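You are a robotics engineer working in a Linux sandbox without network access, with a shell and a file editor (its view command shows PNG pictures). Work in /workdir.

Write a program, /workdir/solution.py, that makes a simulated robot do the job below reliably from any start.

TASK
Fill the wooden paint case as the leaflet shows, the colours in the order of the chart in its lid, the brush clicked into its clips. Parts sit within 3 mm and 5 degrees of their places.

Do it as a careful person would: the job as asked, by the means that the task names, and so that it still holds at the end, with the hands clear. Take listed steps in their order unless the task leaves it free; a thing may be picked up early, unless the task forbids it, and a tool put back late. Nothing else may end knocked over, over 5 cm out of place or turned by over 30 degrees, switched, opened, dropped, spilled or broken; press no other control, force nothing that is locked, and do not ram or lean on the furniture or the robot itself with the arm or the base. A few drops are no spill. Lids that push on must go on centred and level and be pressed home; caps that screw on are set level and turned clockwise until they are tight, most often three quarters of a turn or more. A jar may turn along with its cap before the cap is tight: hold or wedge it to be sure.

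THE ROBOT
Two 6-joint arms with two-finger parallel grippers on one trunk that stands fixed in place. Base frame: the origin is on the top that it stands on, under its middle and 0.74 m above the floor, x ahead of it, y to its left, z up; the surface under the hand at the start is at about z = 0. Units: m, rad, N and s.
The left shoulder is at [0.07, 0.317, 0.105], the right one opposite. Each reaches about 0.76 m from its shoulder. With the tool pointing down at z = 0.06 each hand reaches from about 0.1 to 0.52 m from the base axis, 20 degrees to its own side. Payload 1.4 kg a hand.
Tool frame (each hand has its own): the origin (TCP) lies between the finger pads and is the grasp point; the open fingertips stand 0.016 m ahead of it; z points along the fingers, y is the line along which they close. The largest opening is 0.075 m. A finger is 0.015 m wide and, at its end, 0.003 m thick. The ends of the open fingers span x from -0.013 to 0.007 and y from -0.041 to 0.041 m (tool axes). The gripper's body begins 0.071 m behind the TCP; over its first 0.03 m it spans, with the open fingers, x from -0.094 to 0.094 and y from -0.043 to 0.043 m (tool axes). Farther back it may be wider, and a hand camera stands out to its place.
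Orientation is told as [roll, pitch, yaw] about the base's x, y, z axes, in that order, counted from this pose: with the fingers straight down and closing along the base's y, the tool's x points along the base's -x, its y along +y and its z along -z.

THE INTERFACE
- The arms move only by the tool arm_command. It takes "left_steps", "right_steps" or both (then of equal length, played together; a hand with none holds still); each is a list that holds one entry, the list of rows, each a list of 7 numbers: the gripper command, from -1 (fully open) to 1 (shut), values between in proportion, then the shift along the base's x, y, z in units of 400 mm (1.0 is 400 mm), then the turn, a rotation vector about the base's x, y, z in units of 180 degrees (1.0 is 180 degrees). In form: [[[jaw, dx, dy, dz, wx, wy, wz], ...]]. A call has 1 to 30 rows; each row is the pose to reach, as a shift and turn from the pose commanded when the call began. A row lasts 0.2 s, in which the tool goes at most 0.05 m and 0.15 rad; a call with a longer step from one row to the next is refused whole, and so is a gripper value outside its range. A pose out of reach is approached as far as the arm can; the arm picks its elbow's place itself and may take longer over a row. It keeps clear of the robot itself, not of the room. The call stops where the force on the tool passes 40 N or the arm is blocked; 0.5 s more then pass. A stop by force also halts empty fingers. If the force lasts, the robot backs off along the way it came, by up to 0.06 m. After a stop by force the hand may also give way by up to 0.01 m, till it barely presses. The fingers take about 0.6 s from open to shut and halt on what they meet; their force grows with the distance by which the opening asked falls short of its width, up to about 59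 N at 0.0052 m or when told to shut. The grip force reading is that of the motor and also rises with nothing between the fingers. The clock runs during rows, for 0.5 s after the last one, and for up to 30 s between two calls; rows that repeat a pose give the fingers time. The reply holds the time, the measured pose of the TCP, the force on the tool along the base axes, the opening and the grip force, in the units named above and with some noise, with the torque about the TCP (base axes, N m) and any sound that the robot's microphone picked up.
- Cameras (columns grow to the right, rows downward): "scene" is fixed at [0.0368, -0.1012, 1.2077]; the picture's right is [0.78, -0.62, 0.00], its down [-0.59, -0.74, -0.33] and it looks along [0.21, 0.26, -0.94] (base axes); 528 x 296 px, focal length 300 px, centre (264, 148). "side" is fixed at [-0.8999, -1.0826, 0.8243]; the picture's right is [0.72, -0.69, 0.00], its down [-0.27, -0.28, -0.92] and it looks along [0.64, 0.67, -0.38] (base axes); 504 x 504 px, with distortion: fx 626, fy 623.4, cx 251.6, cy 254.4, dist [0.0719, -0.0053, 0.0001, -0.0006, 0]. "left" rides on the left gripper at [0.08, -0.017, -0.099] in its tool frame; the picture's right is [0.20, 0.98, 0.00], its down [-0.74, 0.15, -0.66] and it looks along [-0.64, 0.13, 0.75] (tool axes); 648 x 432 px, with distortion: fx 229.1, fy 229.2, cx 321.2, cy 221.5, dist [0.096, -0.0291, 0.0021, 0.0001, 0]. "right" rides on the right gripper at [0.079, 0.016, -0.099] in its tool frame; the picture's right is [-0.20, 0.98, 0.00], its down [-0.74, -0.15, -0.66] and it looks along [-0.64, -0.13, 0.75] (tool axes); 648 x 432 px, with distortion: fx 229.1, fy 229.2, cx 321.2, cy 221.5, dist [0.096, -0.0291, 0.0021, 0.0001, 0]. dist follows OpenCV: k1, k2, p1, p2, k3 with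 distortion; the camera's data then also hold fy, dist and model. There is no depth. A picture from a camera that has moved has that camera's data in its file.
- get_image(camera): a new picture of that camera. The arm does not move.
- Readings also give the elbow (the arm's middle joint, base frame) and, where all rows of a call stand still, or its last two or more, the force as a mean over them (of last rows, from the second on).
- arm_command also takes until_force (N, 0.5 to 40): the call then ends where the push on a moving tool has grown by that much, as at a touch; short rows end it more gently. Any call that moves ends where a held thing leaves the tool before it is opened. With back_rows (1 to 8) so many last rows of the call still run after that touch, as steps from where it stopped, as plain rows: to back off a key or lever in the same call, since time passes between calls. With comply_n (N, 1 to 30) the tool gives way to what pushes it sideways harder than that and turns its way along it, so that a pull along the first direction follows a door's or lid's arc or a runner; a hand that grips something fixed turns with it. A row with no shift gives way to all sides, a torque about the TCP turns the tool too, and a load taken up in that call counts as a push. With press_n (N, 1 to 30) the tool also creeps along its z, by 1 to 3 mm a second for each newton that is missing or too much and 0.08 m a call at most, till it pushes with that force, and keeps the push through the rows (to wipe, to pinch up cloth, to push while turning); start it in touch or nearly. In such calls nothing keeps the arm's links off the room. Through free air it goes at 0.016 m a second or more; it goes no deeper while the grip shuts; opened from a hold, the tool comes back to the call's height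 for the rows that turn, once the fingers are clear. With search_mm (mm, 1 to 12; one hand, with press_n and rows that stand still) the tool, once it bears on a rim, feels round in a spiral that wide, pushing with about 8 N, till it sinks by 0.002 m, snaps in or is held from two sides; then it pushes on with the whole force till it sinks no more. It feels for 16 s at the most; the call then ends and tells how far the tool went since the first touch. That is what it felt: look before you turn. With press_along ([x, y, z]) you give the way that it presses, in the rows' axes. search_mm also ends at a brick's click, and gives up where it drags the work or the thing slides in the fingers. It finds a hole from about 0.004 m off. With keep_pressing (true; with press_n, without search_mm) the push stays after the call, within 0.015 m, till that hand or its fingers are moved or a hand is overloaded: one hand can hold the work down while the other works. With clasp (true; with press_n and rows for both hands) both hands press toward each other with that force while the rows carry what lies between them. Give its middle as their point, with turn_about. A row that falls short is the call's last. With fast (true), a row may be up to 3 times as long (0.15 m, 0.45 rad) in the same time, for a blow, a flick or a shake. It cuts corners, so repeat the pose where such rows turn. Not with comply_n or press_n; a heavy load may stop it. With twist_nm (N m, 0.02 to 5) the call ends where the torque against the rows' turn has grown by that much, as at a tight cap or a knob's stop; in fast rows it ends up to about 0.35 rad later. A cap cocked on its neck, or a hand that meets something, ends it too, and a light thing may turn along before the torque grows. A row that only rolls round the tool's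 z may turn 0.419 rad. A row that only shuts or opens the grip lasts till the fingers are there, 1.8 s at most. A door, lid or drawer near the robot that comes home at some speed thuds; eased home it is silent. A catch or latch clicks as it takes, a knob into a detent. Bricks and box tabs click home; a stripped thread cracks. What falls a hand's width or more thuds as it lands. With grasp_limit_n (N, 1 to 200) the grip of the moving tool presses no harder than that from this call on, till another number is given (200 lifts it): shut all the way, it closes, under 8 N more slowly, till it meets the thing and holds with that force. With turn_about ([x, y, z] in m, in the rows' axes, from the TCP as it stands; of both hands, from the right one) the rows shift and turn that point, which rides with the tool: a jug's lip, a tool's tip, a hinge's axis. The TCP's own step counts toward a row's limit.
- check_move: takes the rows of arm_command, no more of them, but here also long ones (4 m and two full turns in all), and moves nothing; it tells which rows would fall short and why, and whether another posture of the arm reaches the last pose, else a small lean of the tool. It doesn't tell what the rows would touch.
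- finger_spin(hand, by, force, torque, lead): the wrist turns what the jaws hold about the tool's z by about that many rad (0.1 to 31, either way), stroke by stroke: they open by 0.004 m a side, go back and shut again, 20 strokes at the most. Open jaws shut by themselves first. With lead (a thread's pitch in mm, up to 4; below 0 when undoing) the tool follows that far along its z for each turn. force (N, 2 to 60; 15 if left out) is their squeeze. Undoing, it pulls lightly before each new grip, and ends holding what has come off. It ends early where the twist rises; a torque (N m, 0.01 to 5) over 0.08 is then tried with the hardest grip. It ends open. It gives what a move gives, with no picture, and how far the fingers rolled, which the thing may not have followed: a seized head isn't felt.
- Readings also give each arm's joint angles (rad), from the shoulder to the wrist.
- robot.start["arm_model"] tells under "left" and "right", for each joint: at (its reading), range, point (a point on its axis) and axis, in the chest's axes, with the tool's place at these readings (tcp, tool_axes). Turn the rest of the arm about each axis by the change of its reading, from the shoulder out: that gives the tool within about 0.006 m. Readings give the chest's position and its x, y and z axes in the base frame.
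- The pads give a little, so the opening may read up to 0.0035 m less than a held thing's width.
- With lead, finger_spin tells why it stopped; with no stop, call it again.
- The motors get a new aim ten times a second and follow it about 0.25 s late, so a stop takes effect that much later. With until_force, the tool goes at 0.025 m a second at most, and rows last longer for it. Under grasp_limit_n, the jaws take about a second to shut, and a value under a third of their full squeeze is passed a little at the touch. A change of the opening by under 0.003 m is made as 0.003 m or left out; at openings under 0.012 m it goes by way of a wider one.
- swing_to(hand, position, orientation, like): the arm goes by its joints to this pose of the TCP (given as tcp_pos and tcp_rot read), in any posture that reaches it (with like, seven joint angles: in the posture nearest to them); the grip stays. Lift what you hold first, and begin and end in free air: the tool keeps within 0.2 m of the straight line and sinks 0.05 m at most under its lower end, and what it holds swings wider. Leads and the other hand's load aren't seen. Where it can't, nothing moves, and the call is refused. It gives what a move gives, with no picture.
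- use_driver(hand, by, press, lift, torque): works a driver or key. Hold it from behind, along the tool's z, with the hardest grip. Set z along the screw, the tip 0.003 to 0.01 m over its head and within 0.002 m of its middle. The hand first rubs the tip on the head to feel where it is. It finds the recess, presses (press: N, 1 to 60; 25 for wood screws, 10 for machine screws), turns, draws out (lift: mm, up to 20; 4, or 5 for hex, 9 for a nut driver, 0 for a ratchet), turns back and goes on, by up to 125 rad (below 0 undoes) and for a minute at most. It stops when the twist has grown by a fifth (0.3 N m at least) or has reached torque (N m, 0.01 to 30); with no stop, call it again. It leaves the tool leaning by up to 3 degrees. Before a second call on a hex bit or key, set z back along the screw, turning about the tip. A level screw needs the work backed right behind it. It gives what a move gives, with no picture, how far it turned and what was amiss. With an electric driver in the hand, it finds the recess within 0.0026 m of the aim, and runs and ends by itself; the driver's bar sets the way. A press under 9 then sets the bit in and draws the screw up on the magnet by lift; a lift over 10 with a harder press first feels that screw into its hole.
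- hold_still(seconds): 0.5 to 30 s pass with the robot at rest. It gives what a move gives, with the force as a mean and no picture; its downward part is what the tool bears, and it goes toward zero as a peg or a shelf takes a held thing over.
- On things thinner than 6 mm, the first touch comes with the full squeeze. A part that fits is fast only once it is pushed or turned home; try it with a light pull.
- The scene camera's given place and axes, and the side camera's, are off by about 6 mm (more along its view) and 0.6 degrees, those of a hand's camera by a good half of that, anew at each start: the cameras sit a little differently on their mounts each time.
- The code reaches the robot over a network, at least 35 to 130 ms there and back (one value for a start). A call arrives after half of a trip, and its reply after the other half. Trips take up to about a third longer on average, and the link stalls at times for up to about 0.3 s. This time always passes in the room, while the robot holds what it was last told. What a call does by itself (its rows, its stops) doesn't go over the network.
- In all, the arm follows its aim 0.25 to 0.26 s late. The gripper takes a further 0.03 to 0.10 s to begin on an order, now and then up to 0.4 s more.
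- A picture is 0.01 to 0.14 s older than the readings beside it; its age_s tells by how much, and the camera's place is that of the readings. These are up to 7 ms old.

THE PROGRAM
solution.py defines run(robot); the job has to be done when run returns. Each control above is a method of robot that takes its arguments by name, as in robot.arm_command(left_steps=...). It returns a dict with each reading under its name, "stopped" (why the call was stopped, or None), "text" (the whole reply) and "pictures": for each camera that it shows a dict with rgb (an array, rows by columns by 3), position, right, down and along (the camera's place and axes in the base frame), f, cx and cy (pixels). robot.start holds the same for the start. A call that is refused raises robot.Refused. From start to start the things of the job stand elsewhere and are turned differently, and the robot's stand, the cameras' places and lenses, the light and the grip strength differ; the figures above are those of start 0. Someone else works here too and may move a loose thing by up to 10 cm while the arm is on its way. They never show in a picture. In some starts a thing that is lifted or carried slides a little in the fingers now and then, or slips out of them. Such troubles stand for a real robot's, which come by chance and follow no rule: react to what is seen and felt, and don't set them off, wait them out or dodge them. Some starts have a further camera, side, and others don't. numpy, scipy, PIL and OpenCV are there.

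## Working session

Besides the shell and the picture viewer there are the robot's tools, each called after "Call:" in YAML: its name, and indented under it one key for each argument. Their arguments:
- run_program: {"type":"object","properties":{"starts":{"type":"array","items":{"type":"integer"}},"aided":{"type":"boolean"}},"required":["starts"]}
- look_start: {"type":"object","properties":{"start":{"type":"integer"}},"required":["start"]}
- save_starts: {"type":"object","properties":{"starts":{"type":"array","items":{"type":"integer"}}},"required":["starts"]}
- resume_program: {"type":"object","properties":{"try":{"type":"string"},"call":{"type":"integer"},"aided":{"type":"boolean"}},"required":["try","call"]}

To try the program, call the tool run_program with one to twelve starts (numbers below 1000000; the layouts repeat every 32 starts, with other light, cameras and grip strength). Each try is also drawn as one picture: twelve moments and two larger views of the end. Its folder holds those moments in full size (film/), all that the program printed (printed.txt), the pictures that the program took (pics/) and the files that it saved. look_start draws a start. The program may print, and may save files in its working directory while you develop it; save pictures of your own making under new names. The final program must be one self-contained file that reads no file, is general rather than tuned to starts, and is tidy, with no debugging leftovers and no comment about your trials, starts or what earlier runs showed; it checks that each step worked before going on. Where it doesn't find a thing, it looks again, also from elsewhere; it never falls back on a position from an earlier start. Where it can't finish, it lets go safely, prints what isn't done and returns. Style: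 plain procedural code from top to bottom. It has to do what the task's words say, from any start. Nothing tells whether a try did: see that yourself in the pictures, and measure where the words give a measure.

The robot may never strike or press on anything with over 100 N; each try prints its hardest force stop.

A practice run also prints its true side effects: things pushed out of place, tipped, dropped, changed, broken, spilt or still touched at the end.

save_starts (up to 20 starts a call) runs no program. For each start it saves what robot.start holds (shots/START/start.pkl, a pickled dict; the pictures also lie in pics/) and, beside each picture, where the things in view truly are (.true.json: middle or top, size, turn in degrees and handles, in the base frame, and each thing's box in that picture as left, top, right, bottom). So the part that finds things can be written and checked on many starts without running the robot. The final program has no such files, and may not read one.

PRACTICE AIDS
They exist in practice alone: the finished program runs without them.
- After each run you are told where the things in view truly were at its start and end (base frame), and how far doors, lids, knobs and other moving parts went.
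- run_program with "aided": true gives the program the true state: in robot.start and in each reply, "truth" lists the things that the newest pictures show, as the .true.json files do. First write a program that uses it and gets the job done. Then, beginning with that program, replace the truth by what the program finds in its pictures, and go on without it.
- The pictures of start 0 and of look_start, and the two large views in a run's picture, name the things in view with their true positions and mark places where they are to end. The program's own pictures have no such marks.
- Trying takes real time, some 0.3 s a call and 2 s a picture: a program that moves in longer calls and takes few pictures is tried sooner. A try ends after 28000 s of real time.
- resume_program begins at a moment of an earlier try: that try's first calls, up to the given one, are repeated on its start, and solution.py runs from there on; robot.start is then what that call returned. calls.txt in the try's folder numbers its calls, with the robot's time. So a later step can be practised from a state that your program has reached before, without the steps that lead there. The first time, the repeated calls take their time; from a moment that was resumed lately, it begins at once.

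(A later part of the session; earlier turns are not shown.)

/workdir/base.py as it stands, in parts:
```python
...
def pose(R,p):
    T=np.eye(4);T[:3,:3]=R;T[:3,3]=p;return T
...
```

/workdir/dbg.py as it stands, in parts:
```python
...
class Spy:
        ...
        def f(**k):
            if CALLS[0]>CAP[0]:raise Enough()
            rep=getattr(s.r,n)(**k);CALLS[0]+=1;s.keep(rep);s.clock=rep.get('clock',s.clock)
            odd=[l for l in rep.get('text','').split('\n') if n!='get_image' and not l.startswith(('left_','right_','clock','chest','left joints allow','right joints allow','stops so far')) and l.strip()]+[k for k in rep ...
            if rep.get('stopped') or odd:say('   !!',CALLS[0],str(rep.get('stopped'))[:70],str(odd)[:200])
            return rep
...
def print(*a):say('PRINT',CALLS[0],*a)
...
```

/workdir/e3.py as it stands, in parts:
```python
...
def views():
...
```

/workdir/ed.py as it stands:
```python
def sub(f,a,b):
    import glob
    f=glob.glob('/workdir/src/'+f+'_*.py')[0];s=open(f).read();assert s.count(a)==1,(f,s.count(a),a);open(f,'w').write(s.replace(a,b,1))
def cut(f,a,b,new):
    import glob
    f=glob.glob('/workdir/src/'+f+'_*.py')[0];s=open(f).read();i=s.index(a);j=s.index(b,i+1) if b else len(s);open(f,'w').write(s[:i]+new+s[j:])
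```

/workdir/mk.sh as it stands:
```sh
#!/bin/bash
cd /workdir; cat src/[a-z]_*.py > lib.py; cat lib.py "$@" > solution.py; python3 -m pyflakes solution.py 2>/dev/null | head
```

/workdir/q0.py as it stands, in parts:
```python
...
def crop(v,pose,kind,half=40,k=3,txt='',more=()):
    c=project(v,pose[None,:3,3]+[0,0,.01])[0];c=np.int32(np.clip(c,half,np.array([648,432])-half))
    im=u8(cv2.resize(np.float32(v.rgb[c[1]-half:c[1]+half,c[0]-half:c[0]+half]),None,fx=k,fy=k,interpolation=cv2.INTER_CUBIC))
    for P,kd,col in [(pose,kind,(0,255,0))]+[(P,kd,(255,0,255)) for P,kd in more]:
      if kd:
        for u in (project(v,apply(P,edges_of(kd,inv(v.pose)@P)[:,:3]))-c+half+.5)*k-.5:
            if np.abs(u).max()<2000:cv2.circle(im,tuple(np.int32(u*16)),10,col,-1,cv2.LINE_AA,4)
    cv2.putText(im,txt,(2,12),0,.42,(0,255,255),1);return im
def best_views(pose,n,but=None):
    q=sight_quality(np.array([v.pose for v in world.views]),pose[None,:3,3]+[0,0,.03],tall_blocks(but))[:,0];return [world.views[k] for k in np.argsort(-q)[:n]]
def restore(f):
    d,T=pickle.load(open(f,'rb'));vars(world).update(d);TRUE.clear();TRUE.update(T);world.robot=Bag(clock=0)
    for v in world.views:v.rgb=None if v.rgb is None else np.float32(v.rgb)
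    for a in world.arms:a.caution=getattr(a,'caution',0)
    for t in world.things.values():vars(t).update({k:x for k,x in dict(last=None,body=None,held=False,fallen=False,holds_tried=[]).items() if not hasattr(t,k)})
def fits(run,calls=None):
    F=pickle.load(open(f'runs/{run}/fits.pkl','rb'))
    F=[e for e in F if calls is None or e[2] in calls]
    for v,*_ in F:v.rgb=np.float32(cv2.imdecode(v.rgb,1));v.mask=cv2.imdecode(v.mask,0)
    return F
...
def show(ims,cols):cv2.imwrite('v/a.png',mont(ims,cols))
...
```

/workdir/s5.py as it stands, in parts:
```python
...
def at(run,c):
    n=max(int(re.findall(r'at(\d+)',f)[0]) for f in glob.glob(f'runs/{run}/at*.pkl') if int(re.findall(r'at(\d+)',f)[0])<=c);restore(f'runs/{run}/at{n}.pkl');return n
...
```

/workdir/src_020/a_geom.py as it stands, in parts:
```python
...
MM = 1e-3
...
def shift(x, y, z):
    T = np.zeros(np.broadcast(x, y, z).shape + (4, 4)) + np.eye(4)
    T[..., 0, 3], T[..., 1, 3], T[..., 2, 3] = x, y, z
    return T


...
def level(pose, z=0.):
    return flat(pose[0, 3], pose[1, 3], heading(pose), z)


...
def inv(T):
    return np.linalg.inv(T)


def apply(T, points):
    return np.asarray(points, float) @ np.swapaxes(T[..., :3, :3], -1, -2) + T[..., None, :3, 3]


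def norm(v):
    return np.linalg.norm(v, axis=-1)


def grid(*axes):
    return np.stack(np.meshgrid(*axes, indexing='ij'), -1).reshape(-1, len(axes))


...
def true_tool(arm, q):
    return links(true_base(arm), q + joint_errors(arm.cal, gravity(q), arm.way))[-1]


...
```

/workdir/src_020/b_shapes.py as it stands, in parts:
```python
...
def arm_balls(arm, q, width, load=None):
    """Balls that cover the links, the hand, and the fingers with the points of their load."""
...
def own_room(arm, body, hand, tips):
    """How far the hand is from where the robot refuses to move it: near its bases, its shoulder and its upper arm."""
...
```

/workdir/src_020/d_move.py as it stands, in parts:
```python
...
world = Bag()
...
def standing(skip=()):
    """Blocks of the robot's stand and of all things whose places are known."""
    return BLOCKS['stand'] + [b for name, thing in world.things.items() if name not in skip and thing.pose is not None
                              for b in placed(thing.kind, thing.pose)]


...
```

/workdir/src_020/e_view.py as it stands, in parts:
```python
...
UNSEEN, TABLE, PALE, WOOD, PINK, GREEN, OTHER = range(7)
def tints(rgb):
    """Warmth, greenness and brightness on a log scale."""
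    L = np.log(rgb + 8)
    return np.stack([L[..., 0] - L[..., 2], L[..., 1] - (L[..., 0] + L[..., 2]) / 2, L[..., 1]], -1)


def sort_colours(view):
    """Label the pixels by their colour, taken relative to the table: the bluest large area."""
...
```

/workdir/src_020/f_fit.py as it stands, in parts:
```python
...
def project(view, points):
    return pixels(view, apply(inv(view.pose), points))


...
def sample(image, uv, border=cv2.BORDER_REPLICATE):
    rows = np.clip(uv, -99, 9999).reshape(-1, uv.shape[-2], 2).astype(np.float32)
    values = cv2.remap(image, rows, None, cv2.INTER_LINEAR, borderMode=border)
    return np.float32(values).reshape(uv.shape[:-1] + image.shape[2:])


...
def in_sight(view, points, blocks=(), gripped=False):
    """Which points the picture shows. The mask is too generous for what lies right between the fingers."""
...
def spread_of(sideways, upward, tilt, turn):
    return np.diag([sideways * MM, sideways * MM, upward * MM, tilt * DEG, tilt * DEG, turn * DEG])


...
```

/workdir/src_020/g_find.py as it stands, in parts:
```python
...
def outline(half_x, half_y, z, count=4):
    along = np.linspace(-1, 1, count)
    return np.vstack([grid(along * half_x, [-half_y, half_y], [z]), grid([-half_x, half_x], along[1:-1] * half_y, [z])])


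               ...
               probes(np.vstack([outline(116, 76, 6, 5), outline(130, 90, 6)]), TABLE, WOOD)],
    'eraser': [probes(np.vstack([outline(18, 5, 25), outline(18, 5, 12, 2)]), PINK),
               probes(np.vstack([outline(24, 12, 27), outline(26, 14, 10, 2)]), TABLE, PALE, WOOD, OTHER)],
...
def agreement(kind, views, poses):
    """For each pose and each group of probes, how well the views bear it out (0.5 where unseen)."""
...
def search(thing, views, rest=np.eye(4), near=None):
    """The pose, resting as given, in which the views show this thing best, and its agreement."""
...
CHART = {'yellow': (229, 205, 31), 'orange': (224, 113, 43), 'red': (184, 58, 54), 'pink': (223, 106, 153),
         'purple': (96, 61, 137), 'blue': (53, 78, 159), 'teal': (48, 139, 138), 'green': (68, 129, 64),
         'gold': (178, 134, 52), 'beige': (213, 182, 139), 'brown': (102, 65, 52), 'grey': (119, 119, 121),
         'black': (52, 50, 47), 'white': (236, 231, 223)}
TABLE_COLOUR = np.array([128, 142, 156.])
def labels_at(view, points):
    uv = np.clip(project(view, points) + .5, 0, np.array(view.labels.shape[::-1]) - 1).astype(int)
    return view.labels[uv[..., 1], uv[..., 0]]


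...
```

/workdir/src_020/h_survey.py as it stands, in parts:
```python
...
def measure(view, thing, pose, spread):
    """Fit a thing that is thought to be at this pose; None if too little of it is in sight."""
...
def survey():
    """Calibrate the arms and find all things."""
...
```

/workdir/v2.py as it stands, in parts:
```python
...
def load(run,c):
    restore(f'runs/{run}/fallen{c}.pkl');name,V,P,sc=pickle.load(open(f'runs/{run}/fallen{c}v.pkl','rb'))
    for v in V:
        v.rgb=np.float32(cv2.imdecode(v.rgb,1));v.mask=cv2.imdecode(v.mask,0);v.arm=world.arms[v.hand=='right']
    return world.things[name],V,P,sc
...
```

```bash
cd /workdir; cat > ends.py <<'E'
from s5 import *
import sys
run=sys.argv[1];ims=[]
for s in sys.argv[2:]:
    restore(f'runs/{run}_start{s}/end.pkl');c=world.things['case'].pose
    F=pickle.load(open(f'runs/{run}_start{s}/fits.pkl','rb'))[-3:]
    pts=apply(c,grid([-155,155],[-85,85],[0,30])*MM)
    def q(e):
        v=e[0];uv=project(v,pts);ray=v.pose[:3,3]-c[:3,3];m=cv2.imdecode(v.mask,0)
        return (sample(m,project(v,apply(c,grid(np.linspace(-140,140,12),np.linspace(-65,65,5),[20])*MM)),cv2.BORDER_CONSTANT)>0).mean()*3+ray[2]/norm(ray)-norm(ray)
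    v=max(F,key=q)[0];rgb=cv2.imdecode(v.rgb,1)
    X,Y=np.meshgrid(np.arange(-160,160,.66),np.arange(90,-90,-.66));P=apply(c,np.c_[X.ravel(),Y.ravel(),0*X.ravel()+24]*MM)
    uv=project(v,P).reshape(*X.shape,2).astype(np.float32);im=u8(np.float32(cv2.remap(rgb,uv,None,cv2.INTER_CUBIC)))
    cv2.putText(im,str(s),(5,20),0,.7,(0,0,255),2);ims.append(im)
show(ims,3)
E
python3 ends.py 020 40 42 43 44 46 47 48 49 50 52 53 55; grep -E "PRINT|SLIDE|eraser" runs/020_start40/log.txt | sed -n '9,60p' | cut -c1-140 | uniq -s 12 | head -40
```

```text
PRINT 449 the teal is not where it was
PRINT 718 the left arm fell short
eraser call 744 ('right', 0.6, 'w', 14, 'lean', 0, '', '') 0.2s
   c748 loc eraser (0.52, 0.92) FAILED 
   LOST eraser (0.52, 0.92)
PRINT 748 the eraser is not where it was
   SEEK eraser 749
   c765 FALLEN eraser 0.5 ('[156.7 -255.7 7.0]', 'up', '[0.0 -1.0 0.0]') last [273.7 -518.3 0.0]  3.0s
eraser call 765 None 0.0s
SLIDE 765 [21.0 36.4 0.0 0.0 0.0 -0.0] []
eraser call 784 ('right', 4.4, 'w', 40, 'lean', 32, 'FALLEN', 'via spot') 2.5s
   LOST eraser (0.14, 1.0)
   c788 loc eraser (0.14, 1.0) FAILED 
   LOST eraser (0.14, 1.0)
PRINT 788 the eraser is not where it was
   SEEK eraser 790
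   c798 FALLEN eraser 0.41 ('[227.8 74.1 7.0]', 'up', '[0.0 1.0 0.0]') last [156.7 -255.7 7.0]  1.3s
eraser call 798 ('left', 4.9, 'w', 40, 'lean', 32, 'FALLEN', 'via spot') 2.2s
   LOST eraser (0.48, 1.0)
   c801 loc eraser (0.48, 1.0) FAILED 
   LOST eraser (0.48, 1.0)
PRINT 801 the eraser is not where it was
   SEEK eraser 803
   c810 FALLEN eraser 0.38 ('[390.5 67.4 20.0]', 'up', '[-1.0 0.0 0.0]') last [227.8 74.1 7.0]  1.4s
   c817 FALLEN eraser 0.42 ('[-74.5 319.1 20.0]', 'up', '[1.0 0.0 0.0]') last [227.8 74.1 7.0]  1.8s
eraser call 817 ('left', 9.9, 'w', 26, 'lean', 8, 'FALLEN', 'via spot') 1.7s
   LOST eraser (0.33, 1.0)
   c820 loc eraser (0.33, 1.0) FAILED 
   LOST eraser (0.33, 1.0)
PRINT 820 the eraser is not where it was
   SEEK eraser 821
   c829 FALLEN eraser 0.47 ('[-14.7 581.7 0.0]', 'up', '[0.0 0.0 1.0]') last [-74.5 319.1 20.0]  1.4s
eraser call 829 ('left', 2.2, 'w', 14, 'lean', -24, '', '') 0.1s
   LOST eraser (0.08, 1.0)
   c831 loc eraser (0.08, 1.0) FAILED 
   LOST eraser (0.08, 1.0)
PRINT 831 the eraser is not where it was
   SEEK eraser 832
   c850 FALLEN eraser 0.41 ('[44.5 693.9 20.0]', 'up', '[1.0 0.0 0.0]') last [-14.7 581.7 0.0]  2.9s
PRINT 850 the eraser cannot be found
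```

View /workdir/v/a.png

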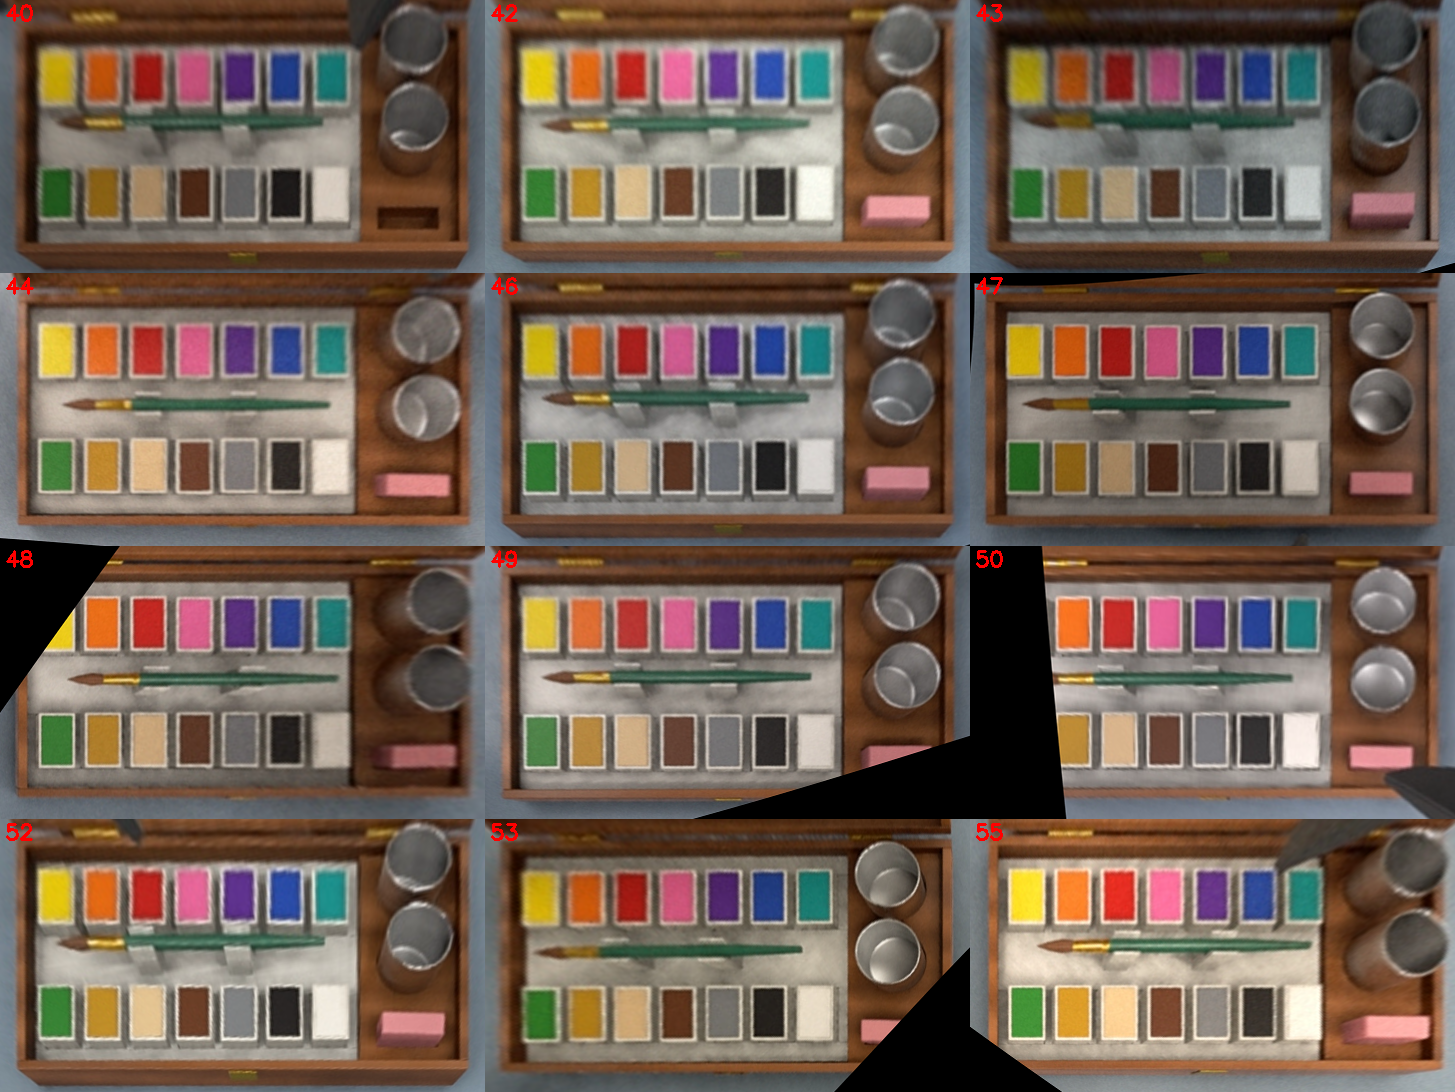

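```bash
cd /workdir; cat > v5.py <<'E'
from s5 import *
restore('runs/020_start40/survey.pkl')
for n in ('eraser','first dipper','second dipper','brush','red','pink'):
    t=world.things[n];print(n,None if t.pose is None else (t.pose[:3,3]*1e3).round())
t=world.things['eraser'];P=t.pose
ims=[crop(v,P,'eraser',30,3) for v in best_views(P,4)]
t.pose=None
for k in range(3):
    Q,sc=search(t,world.views);print(Q[:3,3].round(3),round(sc,2))
world.things['red'].pose=P
Q,sc=search(t,world.views);print('other',Q[:3,3].round(3),round(sc,2),agreement('eraser',world.views,Q[None]),agreement('eraser',world.views,P[None]))
ims+=[crop(v,Q,'eraser',30,3) for v in best_views(Q,4)]
show(ims,4)
sc=cv2.imread('runs/020_start40/film/'+sorted(os.listdir('runs/020_start40/film'))[0]);print(sorted(os.listdir('runs/020_start40/film')),sc.shape)
E
sed -i '1a import os' v5.py; python3 v5.py; cat src/e_view.py | sed -n 1,60p
```

```text
eraser [ 274. -518.    0.]
first dipper [334. 475.   0.]
second dipper [ 20. 141.   0.]
brush [440. 238.  17.]
red None
pink [ 150. -125.   -0.]
[ 0.5 -0.1  0. ] 0.99
[ 0.5 -0.1  0. ] 0.99
[ 0.5 -0.1  0. ] 0.98
other [ 0.5 -0.1  0. ] 0.99 [[1. 1.]] [[0.5 0.9]]
['00_0s.png', '01_60s.png', '02_125s.png', '03_217s.png', '04_367s.png', '05_577s.png', '06_954s.png', '07_1178s.png', '08_1452s.png', '09_1792s.png', '10_2219s.png', '11_2705s.png'] (400, 640, 3)

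# ---------------------------------------------------------------- pictures

def camera_pose(picture):
    u, _, vt = np.linalg.svd(np.array([picture['right'], picture['down'], picture['along']], float).T)
    T = shift(*picture['position'])
    T[:3, :3] = u @ vt
    return T


def true_mount(arm):
    return arm.mount @ motion(arm.cal[24:])


def as_view(picture, arm=None):
    view = Bag(arm=arm, rgb=np.ascontiguousarray(picture['rgb'], np.uint8), pose=camera_pose(picture), slip=np.zeros(6),
               focal=np.array([picture['f'], picture.get('fy', picture['f'])]),
               centre=np.array([picture['cx'], picture['cy']]), lens=np.array(picture.get('dist', np.zeros(5)), float))
    if arm:
        view.q = joints_for(arm.base, view.pose @ inv(arm.mount))
        view.torque, view.way, view.width = gravity(view.q), arm.way, arm.width
        view.pose = true_tool(arm, view.q) @ true_mount(arm)
    view.mask = open_area(view)
    sort_colours(view)
    return view


def hidden(eyes, points, blocks):
    """Whether a block stands between each eye and each point."""
    covered = np.zeros((len(eyes), len(points)), bool)
    for pose, half, _ in blocks:
        a, b = apply(inv(pose), eyes)[:, None], apply(inv(pose), points)
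        t = (np.array([-half, half])[:, None, None] - a) / (b - a + 1e-12)
        enter, leave = t.min(0).max(-1), t.max(0).min(-1)
        covered |= (enter < leave) & (enter < 1) & (leave > 0)
    return covered


def sight_quality(cameras, points, blocks=()):
    """How well each camera pose shows each point of the table, from 0 to 1."""
    P = apply(inv(cameras), points)
    x, y = np.abs(P[..., 0]) / np.maximum(P[..., 2], 1e-3), P[..., 1] / np.maximum(P[..., 2], 1e-3)
    inside = (P[..., 2] > .05) & (x < 1.1) & (y > -.75) & ((y < -.22) | (x > .75) & (y < .3))
    steep = (cameras[:, None, 2, 3] - points[:, 2]) / norm(P)
    quality = inside * np.clip((steep - .45) / .3, 0, 1) * np.minimum(1, (.36 / norm(P)) ** 3)
    return quality * ~hidden(cameras[:, :3, 3], points, blocks)


def tall_blocks(but=None):
    things = [world.things[name] for name in ('case', 'leaflet') if name != but]
    return [b for thing in things if thing.pose is not None for b in placed(thing.kind, thing.pose)]


def best_outlooks(arm, points, weights):
    """Free postures from which the hand camera sees most of the points, with their scores."""
    q = RANDOM.uniform([-1.8, -.6, .6, .3, -.7, -1.95], [1.8, 1.2, 2.4, 1.48, .7, 1.95], (6000, 6))
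    tools = true_tool(arm, q)
    keep = (tools[:, 2, 3] > .07) & (tools[:, 2, 3] < .3) & (tools[:, 0, 3] > .08)
    q, cameras = q[keep], tools[keep] @ true_mount(arm)
    wanted = weights > .01 * weights.max()
```

View /workdir/v/a.png

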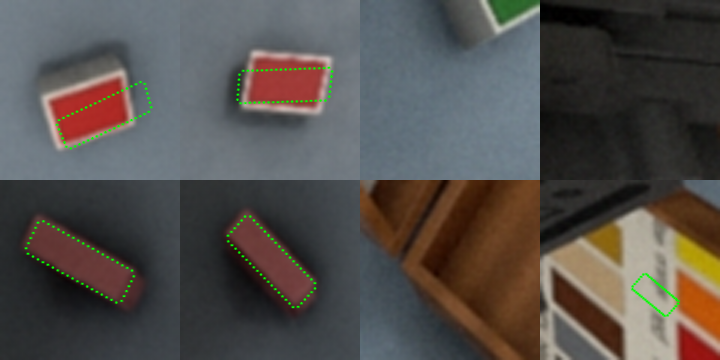

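```bash
cd /workdir; cat > v6.py <<'E'
from s5 import *
def stats(t,P):
    g=agreement(t.kind,world.views,P[None])[0];near=sorted(world.views,key=lambda v:norm((v.pose-P)[:3,3]))[:7]
    F=[measure(v,t,P,spread_of(4,1.5,.5,4)) for v in near];S=sorted([f.support for f in F if f and f.share>.3],reverse=True)
    return ' '.join('%.2f'%x for x in g)+' s'+','.join('%.1f'%x for x in S[:3])
for d in sorted(glob.glob('runs/019_*')+glob.glob('runs/020_*')):
    restore(d+'/survey.pkl');out=d[9:]
    if any(v.rgb is None for v in world.views):continue
    for v in world.views:
        if v.labels is None:sort_colours(v)
    for n in CHART:world.things[n].pose=None
    for n in ('eraser','first dipper'):
        t=world.things[n]
        if t.pose is None:out+=' | none';continue
        out+=' | T '+stats(t,t.pose);ghost=Bag(name='ghost',kind=t.kind,fallen=False,held=False)
        Q,sc=search(ghost,world.views);out+=' F '+(stats(t,Q) if Q is not None else '-')
    print(out)
E
python3 v6.py; sed -n 60,105p src/e_view.py
```

```text
start0 | T 0.55 0.94 s1.0,1.0,1.0 F 0.58 0.91 s0.7,0.6,0.6 | T 0.99 0.99 s1.0,0.9,0.8 F 0.98 0.66 s0.2,0.2
start1 | T 0.71 0.87 s1.0,1.0,1.0 F 0.56 0.95 s0.7,0.7,0.6 | T 0.98 0.99 s1.0,0.9,0.8 F 0.63 0.93 s0.5,0.4
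start13 | T 0.63 0.91 s1.0,1.0,1.0 F 0.62 0.97 s0.9,0.6,0.5 | T 0.99 0.99 s0.9,0.8,0.7 F 0.63 0.87 s0.5,0.4,0.3
start19 | T 0.80 0.93 s1.0,1.0,1.0 F 0.60 0.95 s0.7,0.6,0.6 | T 0.99 0.99 s0.9,0.9,0.9 F 0.69 0.89 s0.6,0.4,0.3
start2 | T 0.74 0.86 s1.0,1.0,1.0 F 0.62 0.94 s0.6,0.6 | T 0.95 0.99 s0.9,0.8,0.8 F 0.62 0.94 s0.4,0.4,0.4
start22 | T 0.73 0.89 s1.0,1.0,1.0 F 0.74 0.94 s0.7 | T 0.98 1.00 s0.8,0.7,0.6 F 0.77 0.86 s0.3,0.2
start3 | T 0.68 0.88 s1.0,1.0,1.0 F 0.50 0.97 s0.6,0.6,0.6 | T 0.98 0.98 s0.8,0.7,0.6 F 0.56 0.98 s0.2
start4 | T 0.45 0.97 s1.0,1.0,1.0 F 0.61 0.99 s0.7,0.7,0.6 | T 1.00 1.00 s0.9,0.8,0.8 F 0.58 0.94 s0.5,0.5,0.5
start5 | T 0.67 0.88 s1.0,1.0,1.0 F 0.56 0.93 s0.7,0.7,0.6 | T 0.98 0.98 s0.8,0.6,0.6 F 0.79 0.81 s0.1
start6 | T 0.49 0.82 s1.0,1.0 F 0.57 0.95 s0.7,0.6,0.6 | T 0.98 0.99 s0.6,0.5,0.4 F 0.58 0.94 s0.4,0.4,0.4
start7 | T 0.79 0.89 s1.0,1.0,1.0 F 0.58 0.92 s0.9,0.7,0.6 | T 0.99 0.99 s0.8,0.8,0.7 F 0.86 0.98 s0.3
start9 | T 0.63 0.89 s1.0,1.0,1.0 F 0.56 0.92 s0.6,0.5,0.5 | T 0.95 0.99 s0.6,0.6,0.6 F 0.68 0.90 s0.2
start40 | T 0.54 0.92 s0.7,0.7,0.6 F 0.96 0.99 s1.0,1.0 | T 0.73 0.73 s1.0,0.8,0.7 F 0.83 0.75 s0.0,0.0
start42 | T 0.57 0.91 s1.0,1.0,1.0 F 0.53 0.96 s0.9,0.6,0.6 | T 0.98 0.98 s0.7,0.6,0.5 F 0.58 0.89 s0.5,0.4,0.4
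start43 | T 0.86 0.89 s1.0,1.0,1.0 F 0.56 0.95 s0.6,0.6,0.6 | T 0.97 0.99 s0.7,0.7,0.5 F 0.67 0.88 s0.4,0.4,0.4
start44 | T 0.58 0.92 s1.0,1.0,1.0 F 0.53 0.92 s0.7,0.7,0.6 | T 1.00 0.97 s0.8,0.8,0.7 F 0.72 0.86 s0.4,0.4,0.4
start46 | T 0.83 0.87 s1.0,1.0,1.0 F 0.62 0.96 s0.7,0.6 | T 0.93 0.94 s0.7,0.5,0.5 F 0.98 0.86 s0.9,0.6
start47 | T 0.71 0.94 s1.0,1.0,1.0 F 0.57 0.96 s1.0,0.7,0.6 | T 1.00 1.00 s0.8,0.8,0.8 F 0.65 0.95 s0.4,0.3,0.2
start48 | T 0.51 0.93 s1.0,1.0,1.0 F 0.66 0.99 s0.7,0.6,0.6 | T 0.98 1.00 s0.9,0.8,0.8 F 0.56 0.96 s0.3,0.3,0.2
start49 | T 0.73 0.85 s1.0,1.0,1.0 F 0.63 0.99 s0.9,0.6,0.6 | T 0.89 0.99 s0.8,0.7,0.7 F 0.59 0.97 s0.4,0.4,0.3
start50 | T 0.63 0.90 s1.0,1.0,1.0 F 0.60 0.98 s0.7,0.6,0.6 | T 1.00 1.00 s0.9,0.7,0.5 F 0.65 0.91 s0.5,0.4,0.4
start52 | T 0.48 0.84 s1.0,1.0,1.0 F 0.51 0.98 s1.0,1.0,0.6 | T 0.90 0.99 s0.7,0.6,0.5 F 0.61 0.91 s0.4,0.3,0.3
start53 | T 0.68 0.87 s1.0,1.0 F 0.57 0.93 s0.8,0.8,0.7 | T 1.00 0.96 s0.8,0.8,0.8 F 0.62 0.87 s0.5,0.4,0.3
start55 | T 0.80 0.80 s1.0 F 0.62 0.95 s0.6,0.6 | T 0.94 0.99 s0.8,0.7,0.7 F 0.98 0.74 s0.3
    wanted = weights > .01 * weights.max()
    points, weights = points[wanted], weights[wanted]
    order = np.argsort(-np.concatenate([sight_quality(part, points) @ weights for part in np.array_split(cameras, 8)]))[:700]
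    order = order[room_for(arm)(q[order]) > .015][:200]
    scores = sight_quality(cameras[order], points, tall_blocks()) @ weights
    scores *= 1 - .05 * norm((q[order] - arm.aim) * JOINT_WEIGHTS)
    return [(scores[k], arm, q[order[k]]) for k in np.argsort(-scores)[:3]]


UNSEEN, TABLE, PALE, WOOD, PINK, GREEN, OTHER = range(7)


def tints(rgb):
    """Warmth, greenness and brightness on a log scale."""
    L = np.log(rgb + 8)
    return np.stack([L[..., 0] - L[..., 2], L[..., 1] - (L[..., 0] + L[..., 2]) / 2, L[..., 1]], -1)


def sort_colours(view):
    """Label the pixels by their colour, taken relative to the table: the bluest large area."""
    rgb = np.float32(view.rgb)
    tint = tints(cv2.blur(rgb, (2, 2)) / 2 + cv2.blur(rgb, (2, 2), anchor=(0, 0)) / 2)
    plain = tint[(view.mask > 0) & (np.abs(tint[..., 1]) < .12) & (tint[..., 2] > 4.3)]
    earlier = [v.table for v in world.views if v.arm is view.arm]
    view.table = np.median(earlier, 0) if earlier else np.array([-.3, .02, 4.95])
    if len(plain) > 5000:
        table = np.median(plain[np.abs(plain[:, 0] - np.percentile(plain[:, 0], 12)) < .06], 0)
        if len(earlier) < 4 or abs(table[0] - view.table[0]) < .13:
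            view.table = table
    warm, green, bright = np.moveaxis(tint - view.table, -1, 0)
    view.labels = np.uint8(np.select(
        [view.mask == 0, (np.abs(warm) < .12) & (np.abs(green) < .07) & (bright > -1.), green > .22 + np.maximum(warm, 0),
         (warm > .5) & (green < -.17), warm > .48, (warm > .12) & (np.abs(green) < .09) & (bright > -.25)],
        [UNSEEN, TABLE, GREEN, PINK, WOOD, PALE], OTHER))


def extend_table(view):
    """The wall stands at the table's edge, so the arms keep within the table as far as it has been seen."""
    table = cv2.morphologyEx(np.uint8(view.labels == TABLE), cv2.MORPH_OPEN, np.ones((5, 5), np.uint8))
    _, parts, stats, _ = cv2.connectedComponentsWithStats(table)
    spots = np.argwhere(((stats[:, 4] > .25 * stats[1:, 4].max(initial=1))[parts] * table)[::2, ::2])[:, ::-1] * 2.
    if len(spots):
        points, steep = on_level(view, spots, 0)
        reach = points[steep > .45, :2] @ WALL_NORMALS
        world.table_reach = np.maximum(world.table_reach, reach.max(0, initial=0))
```

```bash
cd /workdir; sed -n '/^def paint_patches/,$p' src/f_fit.py; cat > v7.py <<'E'
from s5 import *
R=[];near=[]
for d in sorted(glob.glob('runs/019_*')+glob.glob('runs/020_*')):
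    if '020_start40' in d:continue
    restore(d+'/survey.pkl')
    for n,z in(('eraser',.026),('pink',.016),('red',.016)):
        t=world.things[n]
        if t.pose is None:continue
        for v in world.views:
            pts=apply(t.pose,grid([-.008,0,.008],[0],[z]) if n=='eraser' else grid([0],[-.006,0,.006],[z]));ray=v.pose[:3,3]-pts[1]
            if norm(ray)<.45 and ray[2]/norm(ray)>.5 and in_sight(v,pts,standing([n])).all():
                c=sample(v.rgb,project(v,pts)).mean(0);warm,green,_=v.table-tints(TABLE_COLOUR);cast=np.exp([warm/2-green,0,-warm/2-green])
                ring=apply(level(t.pose),outline(24,30,0,6)*MM);tb=sample(v.rgb,project(v,ring))[labels_at(v,ring)==TABLE]/cast
                light=np.percentile(tb.mean(1),75) if len(tb)>4 else .85*np.exp(v.table[2])
                R.append((n,*(c/cast/light*140),*(tints(c)-v.table),labels_at(v,pts[1])))
    t=world.things['eraser']
    for v in world.views:
        for p in getattr(v,'pans',[]):
            if norm(((v.pose@p.seen)-t.pose)[:2,3])<.025:near.append((d[9:],round(p.support,2),list(CHART)[p.misfit.argmin()],p.misfit.min().round(1)))
np.set_printoptions(precision=2)
for n in('eraser','pink','red'):
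    A=np.array([r[1:] for r in R if r[0]==n]);print(n,len(A),np.bincount(A[:,-1].astype(int)));print(np.percentile(A[:,:6],[2,10,50,90,98],axis=0))
print(len(near),near[:20])
E
python3 v7.py
```

```text
def paint_patches(view):
    """Plain patches of the size of a pan's paint: their rough poses and colours."""
    smooth = cv2.GaussianBlur(np.sqrt(np.float32(view.rgb) + 10) * 2, (0, 0), .8)
    ripple = np.sqrt((cv2.Sobel(smooth, cv2.CV_32F, 1, 0) ** 2 + cv2.Sobel(smooth, cv2.CV_32F, 0, 1) ** 2).sum(2))
    patches = []
    for limit in (3, 5, 8, 13):
        count, labels, stats, _ = cv2.connectedComponentsWithStats(np.uint8(ripple < limit), connectivity=4)
        for k in np.flatnonzero((stats[:, 4] > 20) & (stats[:, 4] < 9000)):
            x, y, w, h, _ = stats[k]
            inside = labels[y:y + h, x:x + w] == k
            grown = cv2.dilate(np.pad(np.uint8(inside), 2), np.ones((3, 3), np.uint8))
            outline = max(cv2.findContours(grown, cv2.RETR_EXTERNAL, cv2.CHAIN_APPROX_NONE)[0], key=len)[:, 0] + [x - 2, y - 2]
            points, steep = on_level(view, outline, .016)
            points = np.float32(points[:, :2] / MM)
            centre, (a, b), angle = cv2.minAreaRect(points)
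            short, long = sorted((a, b))
            pose = flat(centre[0] * MM, centre[1] * MM, (angle + 90 * (a > b)) * DEG)
            if (steep.min() > .4 and 12 < short < 28 and max(23, 1.2 * short) < long < 42
                    and cv2.contourArea(points) > .78 * a * b and view.mask[y:y + h, x:x + w][inside].all()
                    and all(norm((pose - p.pose)[:2, 3]) > .012 for p in patches)):
                patches.append(Bag(pose=pose, colour=np.median(view.rgb[y:y + h, x:x + w][inside], 0)))
    return patches
Traceback (most recent call last):
  File "/workdir/v7.py", line 22, in <module>
    A=np.array([r[1:] for r in R if r[0]==n]);print(n,len(A),np.bincount(A[:,-1].astype(int)));print(np.percentile(A[:,:6],[2,10,50,90,98],axis=0))
ValueError: setting an array element with a sequence. The requested array has an inhomogeneous shape after 2 dimensions. The detected shape was (102, 7) + inhomogeneous part.
```

```bash
cd /workdir; sed -i 's/labels_at(v,pts\[1\])/labels_at(v,pts)[1]/; s/\*(tints(c)-v.table)/*(tints(c)-v.table).ravel()/' v7.py; python3 v7.py
```

```text
eraser 102 [  0   0   0   0 102]
[[196.15 127.74 131.06   0.53  -0.25  -0.23]
 [202.13 131.7  135.98   0.55  -0.25  -0.12]
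 [217.86 139.26 142.74   0.58  -0.23  -0.01]
 [235.45 148.22 152.8    0.62  -0.22   0.05]
 [243.19 153.16 158.47   0.62  -0.21   0.1 ]]
pink 102 [ 0  0  0  7 91  0  4]
[[199.49  91.93 139.29   0.47  -0.62  -0.86]
 [205.97 100.29 144.8    0.5   -0.6   -0.47]
 [227.58 105.85 155.04   0.55  -0.54  -0.27]
 [242.86 109.85 162.46   0.6   -0.48  -0.15]
 [249.3  113.04 167.14   0.66  -0.46  -0.1 ]]
red 111 [  1   0   0   0 110]
[[171.3   26.29  19.02   1.09  -0.71  -1.54]
 [177.9   38.81  32.89   1.15  -0.65  -1.25]
 [188.35  56.33  52.17   1.36  -0.54  -0.85]
 [196.62  67.99  65.07   1.73  -0.45  -0.62]
 [201.51  70.5   68.03   1.95  -0.43  -0.55]]
0 []
```

```bash
cd /workdir; cat > e_.py <<'E'
from ed import *
sub('e','''(warm > .5) & (green < -.17), warm > .48,''','''(np.abs(warm - .6) < .15) & (np.abs(green + .25) < .085), warm > .48,
        ''')
sub('e','''         (warm > .12)''','''         (warm > .12)''') if 0 else 0
sub('g','''np.vstack([outline(18, 5, 25), outline(18, 5, 12, 2)]), PINK)''','''np.vstack([outline(16, 3, 25), outline(16, 3, 12, 2)]), PINK)''')
E
python3 e_.py; ./mk.sh; grep -n -A4 "view.labels = " src/e_view.py; cat > v6.py <<'E'
from s5 import *
def stats(t,P):
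    g=agreement(t.kind,world.views,P[None])[0];near=sorted(world.views,key=lambda v:norm((v.pose-P)[:3,3]))[:7]
    F=[measure(v,t,P,spread_of(4,1.5,.5,4)) for v in near];S=sorted([f.support for f in F if f and f.share>.3],reverse=True)
    return ' '.join('%.2f'%x for x in g)+' s'+','.join('%.1f'%x for x in S[:2])
for d in sorted(glob.glob('runs/019_*')+glob.glob('runs/020_*')):
    restore(d+'/survey.pkl');out=d[9:];V=world.views;world.views=[]
    for v in V:sort_colours(v);world.views.append(v)
    for n in CHART:world.things[n].pose=None
    t=world.things['eraser'];P=t.pose;t.pose=None
    Q,sc=search(t,world.views);out+=' T %.0fmm %.2f '%(norm((Q-P)[:2,3])*1e3,sc)+stats(t,Q);t.pose=Q
    ghost=Bag(name='ghost',kind=t.kind,fallen=False,held=False)
    Q,sc=search(ghost,world.views);out+=' F '+('%.2f '%sc+stats(t,Q) if Q is not None else '-')
    for n in('case','brush','insert'):
        t=world.things[n];out+=' %s %.2f'%(n[0],agreement(n,world.views,t.pose[None]).mean())
    print(out)
E
python3 v6.py
```

```text
90:    view.labels = np.uint8(np.select(
91-        [view.mask == 0, (np.abs(warm) < .12) & (np.abs(green) < .07) & (bright > -1.), green > .22 + np.maximum(warm, 0),
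92-         (np.abs(warm - .6) < .15) & (np.abs(green + .25) < .085), warm > .48,
93-         (warm > .12) & (np.abs(green) < .09) & (bright > -.25)],
94-        [UNSEEN, TABLE, GREEN, PINK, WOOD, PALE], OTHER))
start0 T 1mm 0.96 0.98 0.95 s1.0,1.0 F 0.70 0.46 0.94 s0.7,0.6 c 0.95 b 0.81 i 0.96
start1 T 1mm 0.93 1.00 0.87 s1.0,1.0 F 0.69 0.51 0.87 s0.6,0.5 c 0.88 b 0.73 i 0.99
start13 T 1mm 0.95 0.99 0.92 s1.0,1.0 F 0.73 0.54 0.92 s0.5,0.5 c 0.82 b 0.90 i 0.96
start19 T 1mm 0.96 0.98 0.94 s1.0,1.0 F 0.71 0.52 0.90 s0.5,0.5 c 0.92 b 0.95 i 0.98
start2 T 2mm 0.97 0.99 0.96 s1.0,1.0 F 0.71 0.50 0.93 s0.4,0.3 c 0.94 b 0.89 i 0.96
start22 T 1mm 0.95 1.00 0.90 s1.0,1.0 F 0.69 0.47 0.91 s0.5,0.5 c 0.94 b 0.87 i 0.97
start3 T 0mm 0.95 0.99 0.91 s1.0,1.0 F 0.71 0.53 0.88 s0.5,0.4 c 0.92 b 0.88 i 0.91
start4 T 2mm 0.98 0.99 0.96 s1.0,1.0 F 0.72 0.55 0.90 s0.6,0.5 c 0.89 b 0.85 i 0.97
start5 T 1mm 0.93 0.99 0.88 s1.0,1.0 F 0.72 0.56 0.88 s0.6,0.6 c 0.97 b 0.83 i 0.98
start6 T 6mm 0.92 0.99 0.86 s1.0,1.0 F 0.72 0.52 0.91 s0.4,0.2 c 0.95 b 0.83 i 0.96
start7 T 1mm 0.95 0.99 0.91 s1.0,1.0 F 0.70 0.52 0.88 s0.5,0.4 c 0.98 b 0.86 i 0.88
start9 T 1mm 0.95 0.99 0.91 s1.0,1.0 F 0.71 0.52 0.89 s0.6,0.5 c 0.93 b 0.72 i 0.96
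start40 T 460mm 0.99 0.99 0.99 s1.0,1.0 F 0.71 0.50 0.93 s0.4,0.3 c 0.93 b 0.82 i 0.98
start42 T 1mm 0.96 0.99 0.94 s1.0,1.0 F 0.70 0.48 0.91 s0.5,0.4 c 0.96 b 0.64 i 0.98
start43 T 1mm 0.95 0.99 0.91 s1.0,1.0 F 0.72 0.56 0.87 s0.7,0.5 c 0.85 b 0.77 i 0.94
start44 T 2mm 0.94 0.94 0.93 s1.0,1.0 F 0.70 0.50 0.90 s0.6,0.6 c 0.88 b 0.69 i 0.98
start46 T 3mm 0.96 0.99 0.92 s1.0,1.0 F 0.72 0.56 0.88 s0.4,0.3 c 0.91 b 0.90 i 0.97
start47 T 2mm 0.97 1.00 0.94 s1.0,1.0 F 0.72 0.56 0.89 s0.9,0.6 c 0.88 b 0.85 i 0.96
start48 T 2mm 0.97 0.99 0.96 s1.0,1.0 F 0.72 0.50 0.93 s0.5,0.4 c 0.95 b 0.77 i 0.99
start49 T 4mm 0.93 0.99 0.88 s1.0,1.0 F 0.70 0.52 0.87 s0.7,0.5 c 0.95 b 0.75 i 0.99
start50 T 2mm 0.95 0.99 0.91 s1.0,1.0 F 0.70 0.48 0.92 s0.5,0.5 c 0.96 b 0.81 i 0.78
start52 T 5mm 0.94 0.99 0.90 s1.0,1.0 F 0.73 0.63 0.84 s0.7,0.6 c 0.93 b 0.71 i 0.80
start53 T 6mm 0.96 0.98 0.94 s1.0,1.0 F 0.71 0.50 0.93 s0.4,0.3 c 0.88 b 0.87 i 0.97
start55 T 6mm 0.89 0.95 0.83 s0.9 F 0.74 0.68 0.80 s0.3 c 0.95 b 0.88 i 0.95
```

```bash
cd /workdir; cat > v8.py <<'E'
from s5 import *
ims=[]
for s in (40,46):
    restore(f'runs/020_start{s}/survey.pkl');V=world.views;world.views=[]
    for v in V:sort_colours(v);world.views.append(v)
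    for n in('first dipper','second dipper'):
        P=world.things[n].pose;print(s,n,(P[:2,3]*1e3).round(),agreement('dipper',V,P[None]).round(2).tolist())
        ims+=[crop(v,P,'dipper',30,2,'%d v%d'%(s,[k for k,w in enumerate(V) if w is v][0])) for v in best_views(P,5)]
    Q,sc=search(Bag(name='ghost',kind='dipper'),V);print((Q[:2,3]*1e3).round(),round(sc,2))
    ims+=[crop(v,Q,'dipper',30,2,'%d v%d'%(s,[k for k,w in enumerate(V) if w is v][0])) for v in best_views(Q,5)]
show(ims,10)
o=[]
for d in sorted(glob.glob('runs/019_*')+glob.glob('runs/020_*')):
    restore(d+'/survey.pkl');V=world.views;world.views=[]
    for v in V:sort_colours(v);world.views.append(v)
    for n in CHART:world.things[n].pose=None
    world.things['rest'].pose=None;t=world.things['brush'];P=t.pose
    Q,sc=search(t,V,shift(0,0,.017));G,fs=search(Bag(name='ghost',kind='brush'),V,shift(0,0,.017));o.append('%.2f/%.0f/%.2f'%(sc,norm((Q-P)[:2,3])*1e3,fs))
print(o)
E
python3 v8.py
```

```text
40 first dipper [334. 475.] [[0.73, 0.73]]
40 second dipper [ 20. 141.] [[0.96, 0.93]]
[221. 699.] 0.73
46 first dipper [ 97. 456.] [[0.93, 0.9]]
46 second dipper [441. 564.] [[0.63, 0.79]]
[490. 220.] 0.92
['0.90/2/0.90', '0.89/20/0.89', '0.93/3/0.93', '0.97/2/0.97', '0.90/1/0.90', '0.92/2/0.91', '0.92/1/0.92', '0.90/2/0.91', '0.85/4/0.59', '0.80/10/0.85', '0.88/1/0.88', '0.78/2/0.78', '0.91/3/0.90', '0.92/3/0.91', '0.87/6/0.85', '0.93/5/0.92', '0.95/2/0.95', '0.86/0/0.86', '0.83/0/0.83', '0.83/5/0.83', '0.86/3/0.85', '0.84/3/0.84', '0.89/4/0.89', '0.89/1/0.89']
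```

View /workdir/v/a.png

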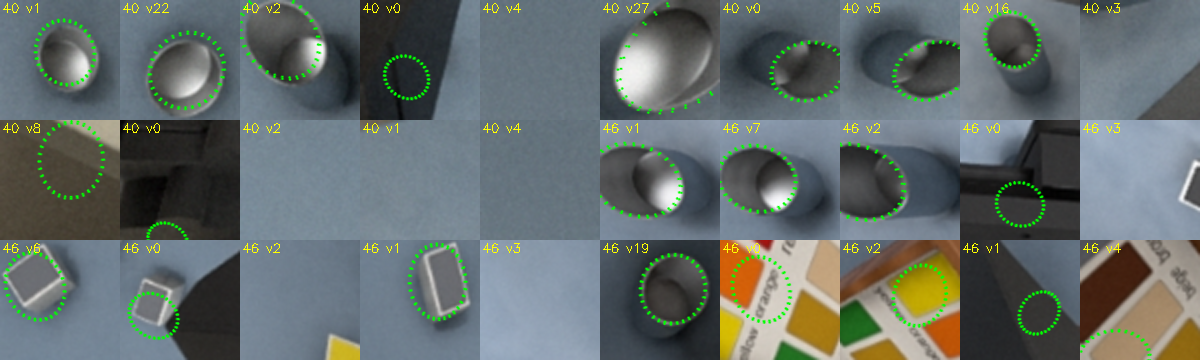

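```bash
cd /workdir; cat > v9.py <<'E'
from s5 import *
for d in sorted(glob.glob('runs/019_*')+glob.glob('runs/020_*')):
    L=open(d+'/log.txt').read().split('\n');run=d[5:];JL=None
    for k,l in enumerate(L):
        m=re.match(r'PRINT (\d+) the (\w+) arm (stopped|fell)',l) or re.match(r'PRINT (\d+) the (.*) has (slipped)',l)
        if not m:continue
        c=int(m[1]);JL=JL or pickle.load(open(d+'/joints.pkl','rb'));at(run,c)
        pk=[x for x in L[:k] if ' call ' in x][-1];j=[j for j in JL if j[0]<c][-1];arm=world.arms[j[1]=='right']
        T=true_tool(arm,j[3]);cs=world.things['case'].pose
        fl=[x for x in L[k:k+8] if 'FALLEN' in x and 'last' in x]
        if m[3]=='fell':
            b,h,t=arm_balls(arm,j[3][None],np.array([j[6]]))
            print(run,c,'SHORT',pk[:50],(T[:3,3]*1e3).round(),'room',(own_room(arm,b,h,t)*1e3).round(),L[k-1][-90:])
        else:print(run,c,'SLIP',pk[:24],'prev call',c-j[0],(T[:3,3]*1e3).round(),'case frame',((inv(cs)@T)[:2,3]*1e3).round(),re.findall(r'row \d+',l),fl and re.findall(r'last \[.*?\]',fl[0]))
E
python3 v9.py | cut -c1-230; grep -h "out of reach" runs/020_start{44,53,40}/calls.txt | head -3 | cut -c1-300; grep -n "" runs/020_start44/calls.txt | sed -n '455,463p' | cut -c1-200
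```

```text
019_start0 195 SHORT pink call 187 ('left', 8.6, 'w', 36, 'lean', 24, ' [161. 354.  33.] room [12.]  short by 0.004 m and 0.017 rad)", 'left hand out of reach, approached as far as the arm c
019_start9 759 SLIP first dipper call 751 (' prev call 1 [113. 111.  36.] case frame [ -78. -225.] ['row 5'] ['last [120.7 109.3 33.7]']
020_start40 718 SHORT second dipper call 716 ('left', 1.3, 'w', 40, 'lea [ 356. -167.   82.] room [60.] y; short by 0.006 m and 0.017 rad)", 'the left forearm leant on something, up to 7 N', 'le
020_start42 176 SLIP red call 166 ('right', 2 prev call 2 [ 280. -410.   58.] case frame [360. -45.] ['row 8'] ['last [358.8 -337.3 87.3]']
020_start44 396 SHORT grey call 390 ('left', 6.8, 'w', 36, 'lean', 32, ' [142. 349.  40.] room [10.]  short by 0.003 m and 0.0 rad)", 'left hand out of reach, approached as far as the arm can
020_start44 404 SHORT grey call 399 ('left', 10.6, 'w', 41, 'lean', 36,  [144. 345.  33.] room [4.] rm can: row 3 (row 3: the arm would meet the robot's body; short by 0.004 m and 0.0 rad)"]
020_start44 461 SLIP black call 448 ('right', prev call 1 [ 82. 139.  26.] case frame [-309.   69.] ['row 5'] ['last [79.9 146.1 36.8]']
020_start47 576 SLIP first dipper call 566 (' prev call 1 [315.  17.  39.] case frame [199. -34.] ['row 4'] ['last [310.4 11.1 33.9]']
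020_start47 644 SLIP first dipper call 635 (' prev call 2 [ 235. -216.   68.] case frame [316. 183.] ['row 23'] ['last [366.1 -486.2 42.2]']
020_start47 691 SLIP second dipper call 680 ( prev call 2 [230. 497.  72.] case frame [ 203. -521.] ['row 9'] ['last [352.0 385.0 83.6]']
020_start47 734 SLIP second dipper call 723 ( prev call 1 [292. -60.  35.] case frame [234.  39.] ['row 5'] ['last [292.2 -59.0 39.8]']
020_start48 525 SLIP first dipper call 516 (' prev call 1 [238.  74.  38.] case frame [-207.  -99.] ['row 5'] ['last [241.1 80.1 38.8]']
020_start53 201 SHORT purple call 195 ('right', 9.2, 'w', 41, 'lean', 36 [ 137. -372.   33.] room [12.] ; short by 0.005 m and 0.0 rad)", 'right hand out of reach, approached as far as the arm c
020_start53 209 SHORT purple call 204 ('right', 11.8, 'w', 41, 'lean', 3 [ 135. -371.   33.] room [8.] rm can: row 2 (row 2: the arm would meet the robot's body; short by 0.006 m and 0.0 rad)"]
020_start55 598 SLIP second dipper call 588 ( prev call 2 [ 69. 118.  60.] case frame [-361. -182.] ['row 16'] []
455:455 853.7 s arm_command
456:456 853.7 s get_image
457:457 855.1 s arm_command
458:458 856.0 s arm_command
459:459 857.0 s arm_command
460:460 858.5 s arm_command
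461:461 860.9 s arm_command
462:462 861.6 s swing_to
463:463 863.0 s arm_command
```

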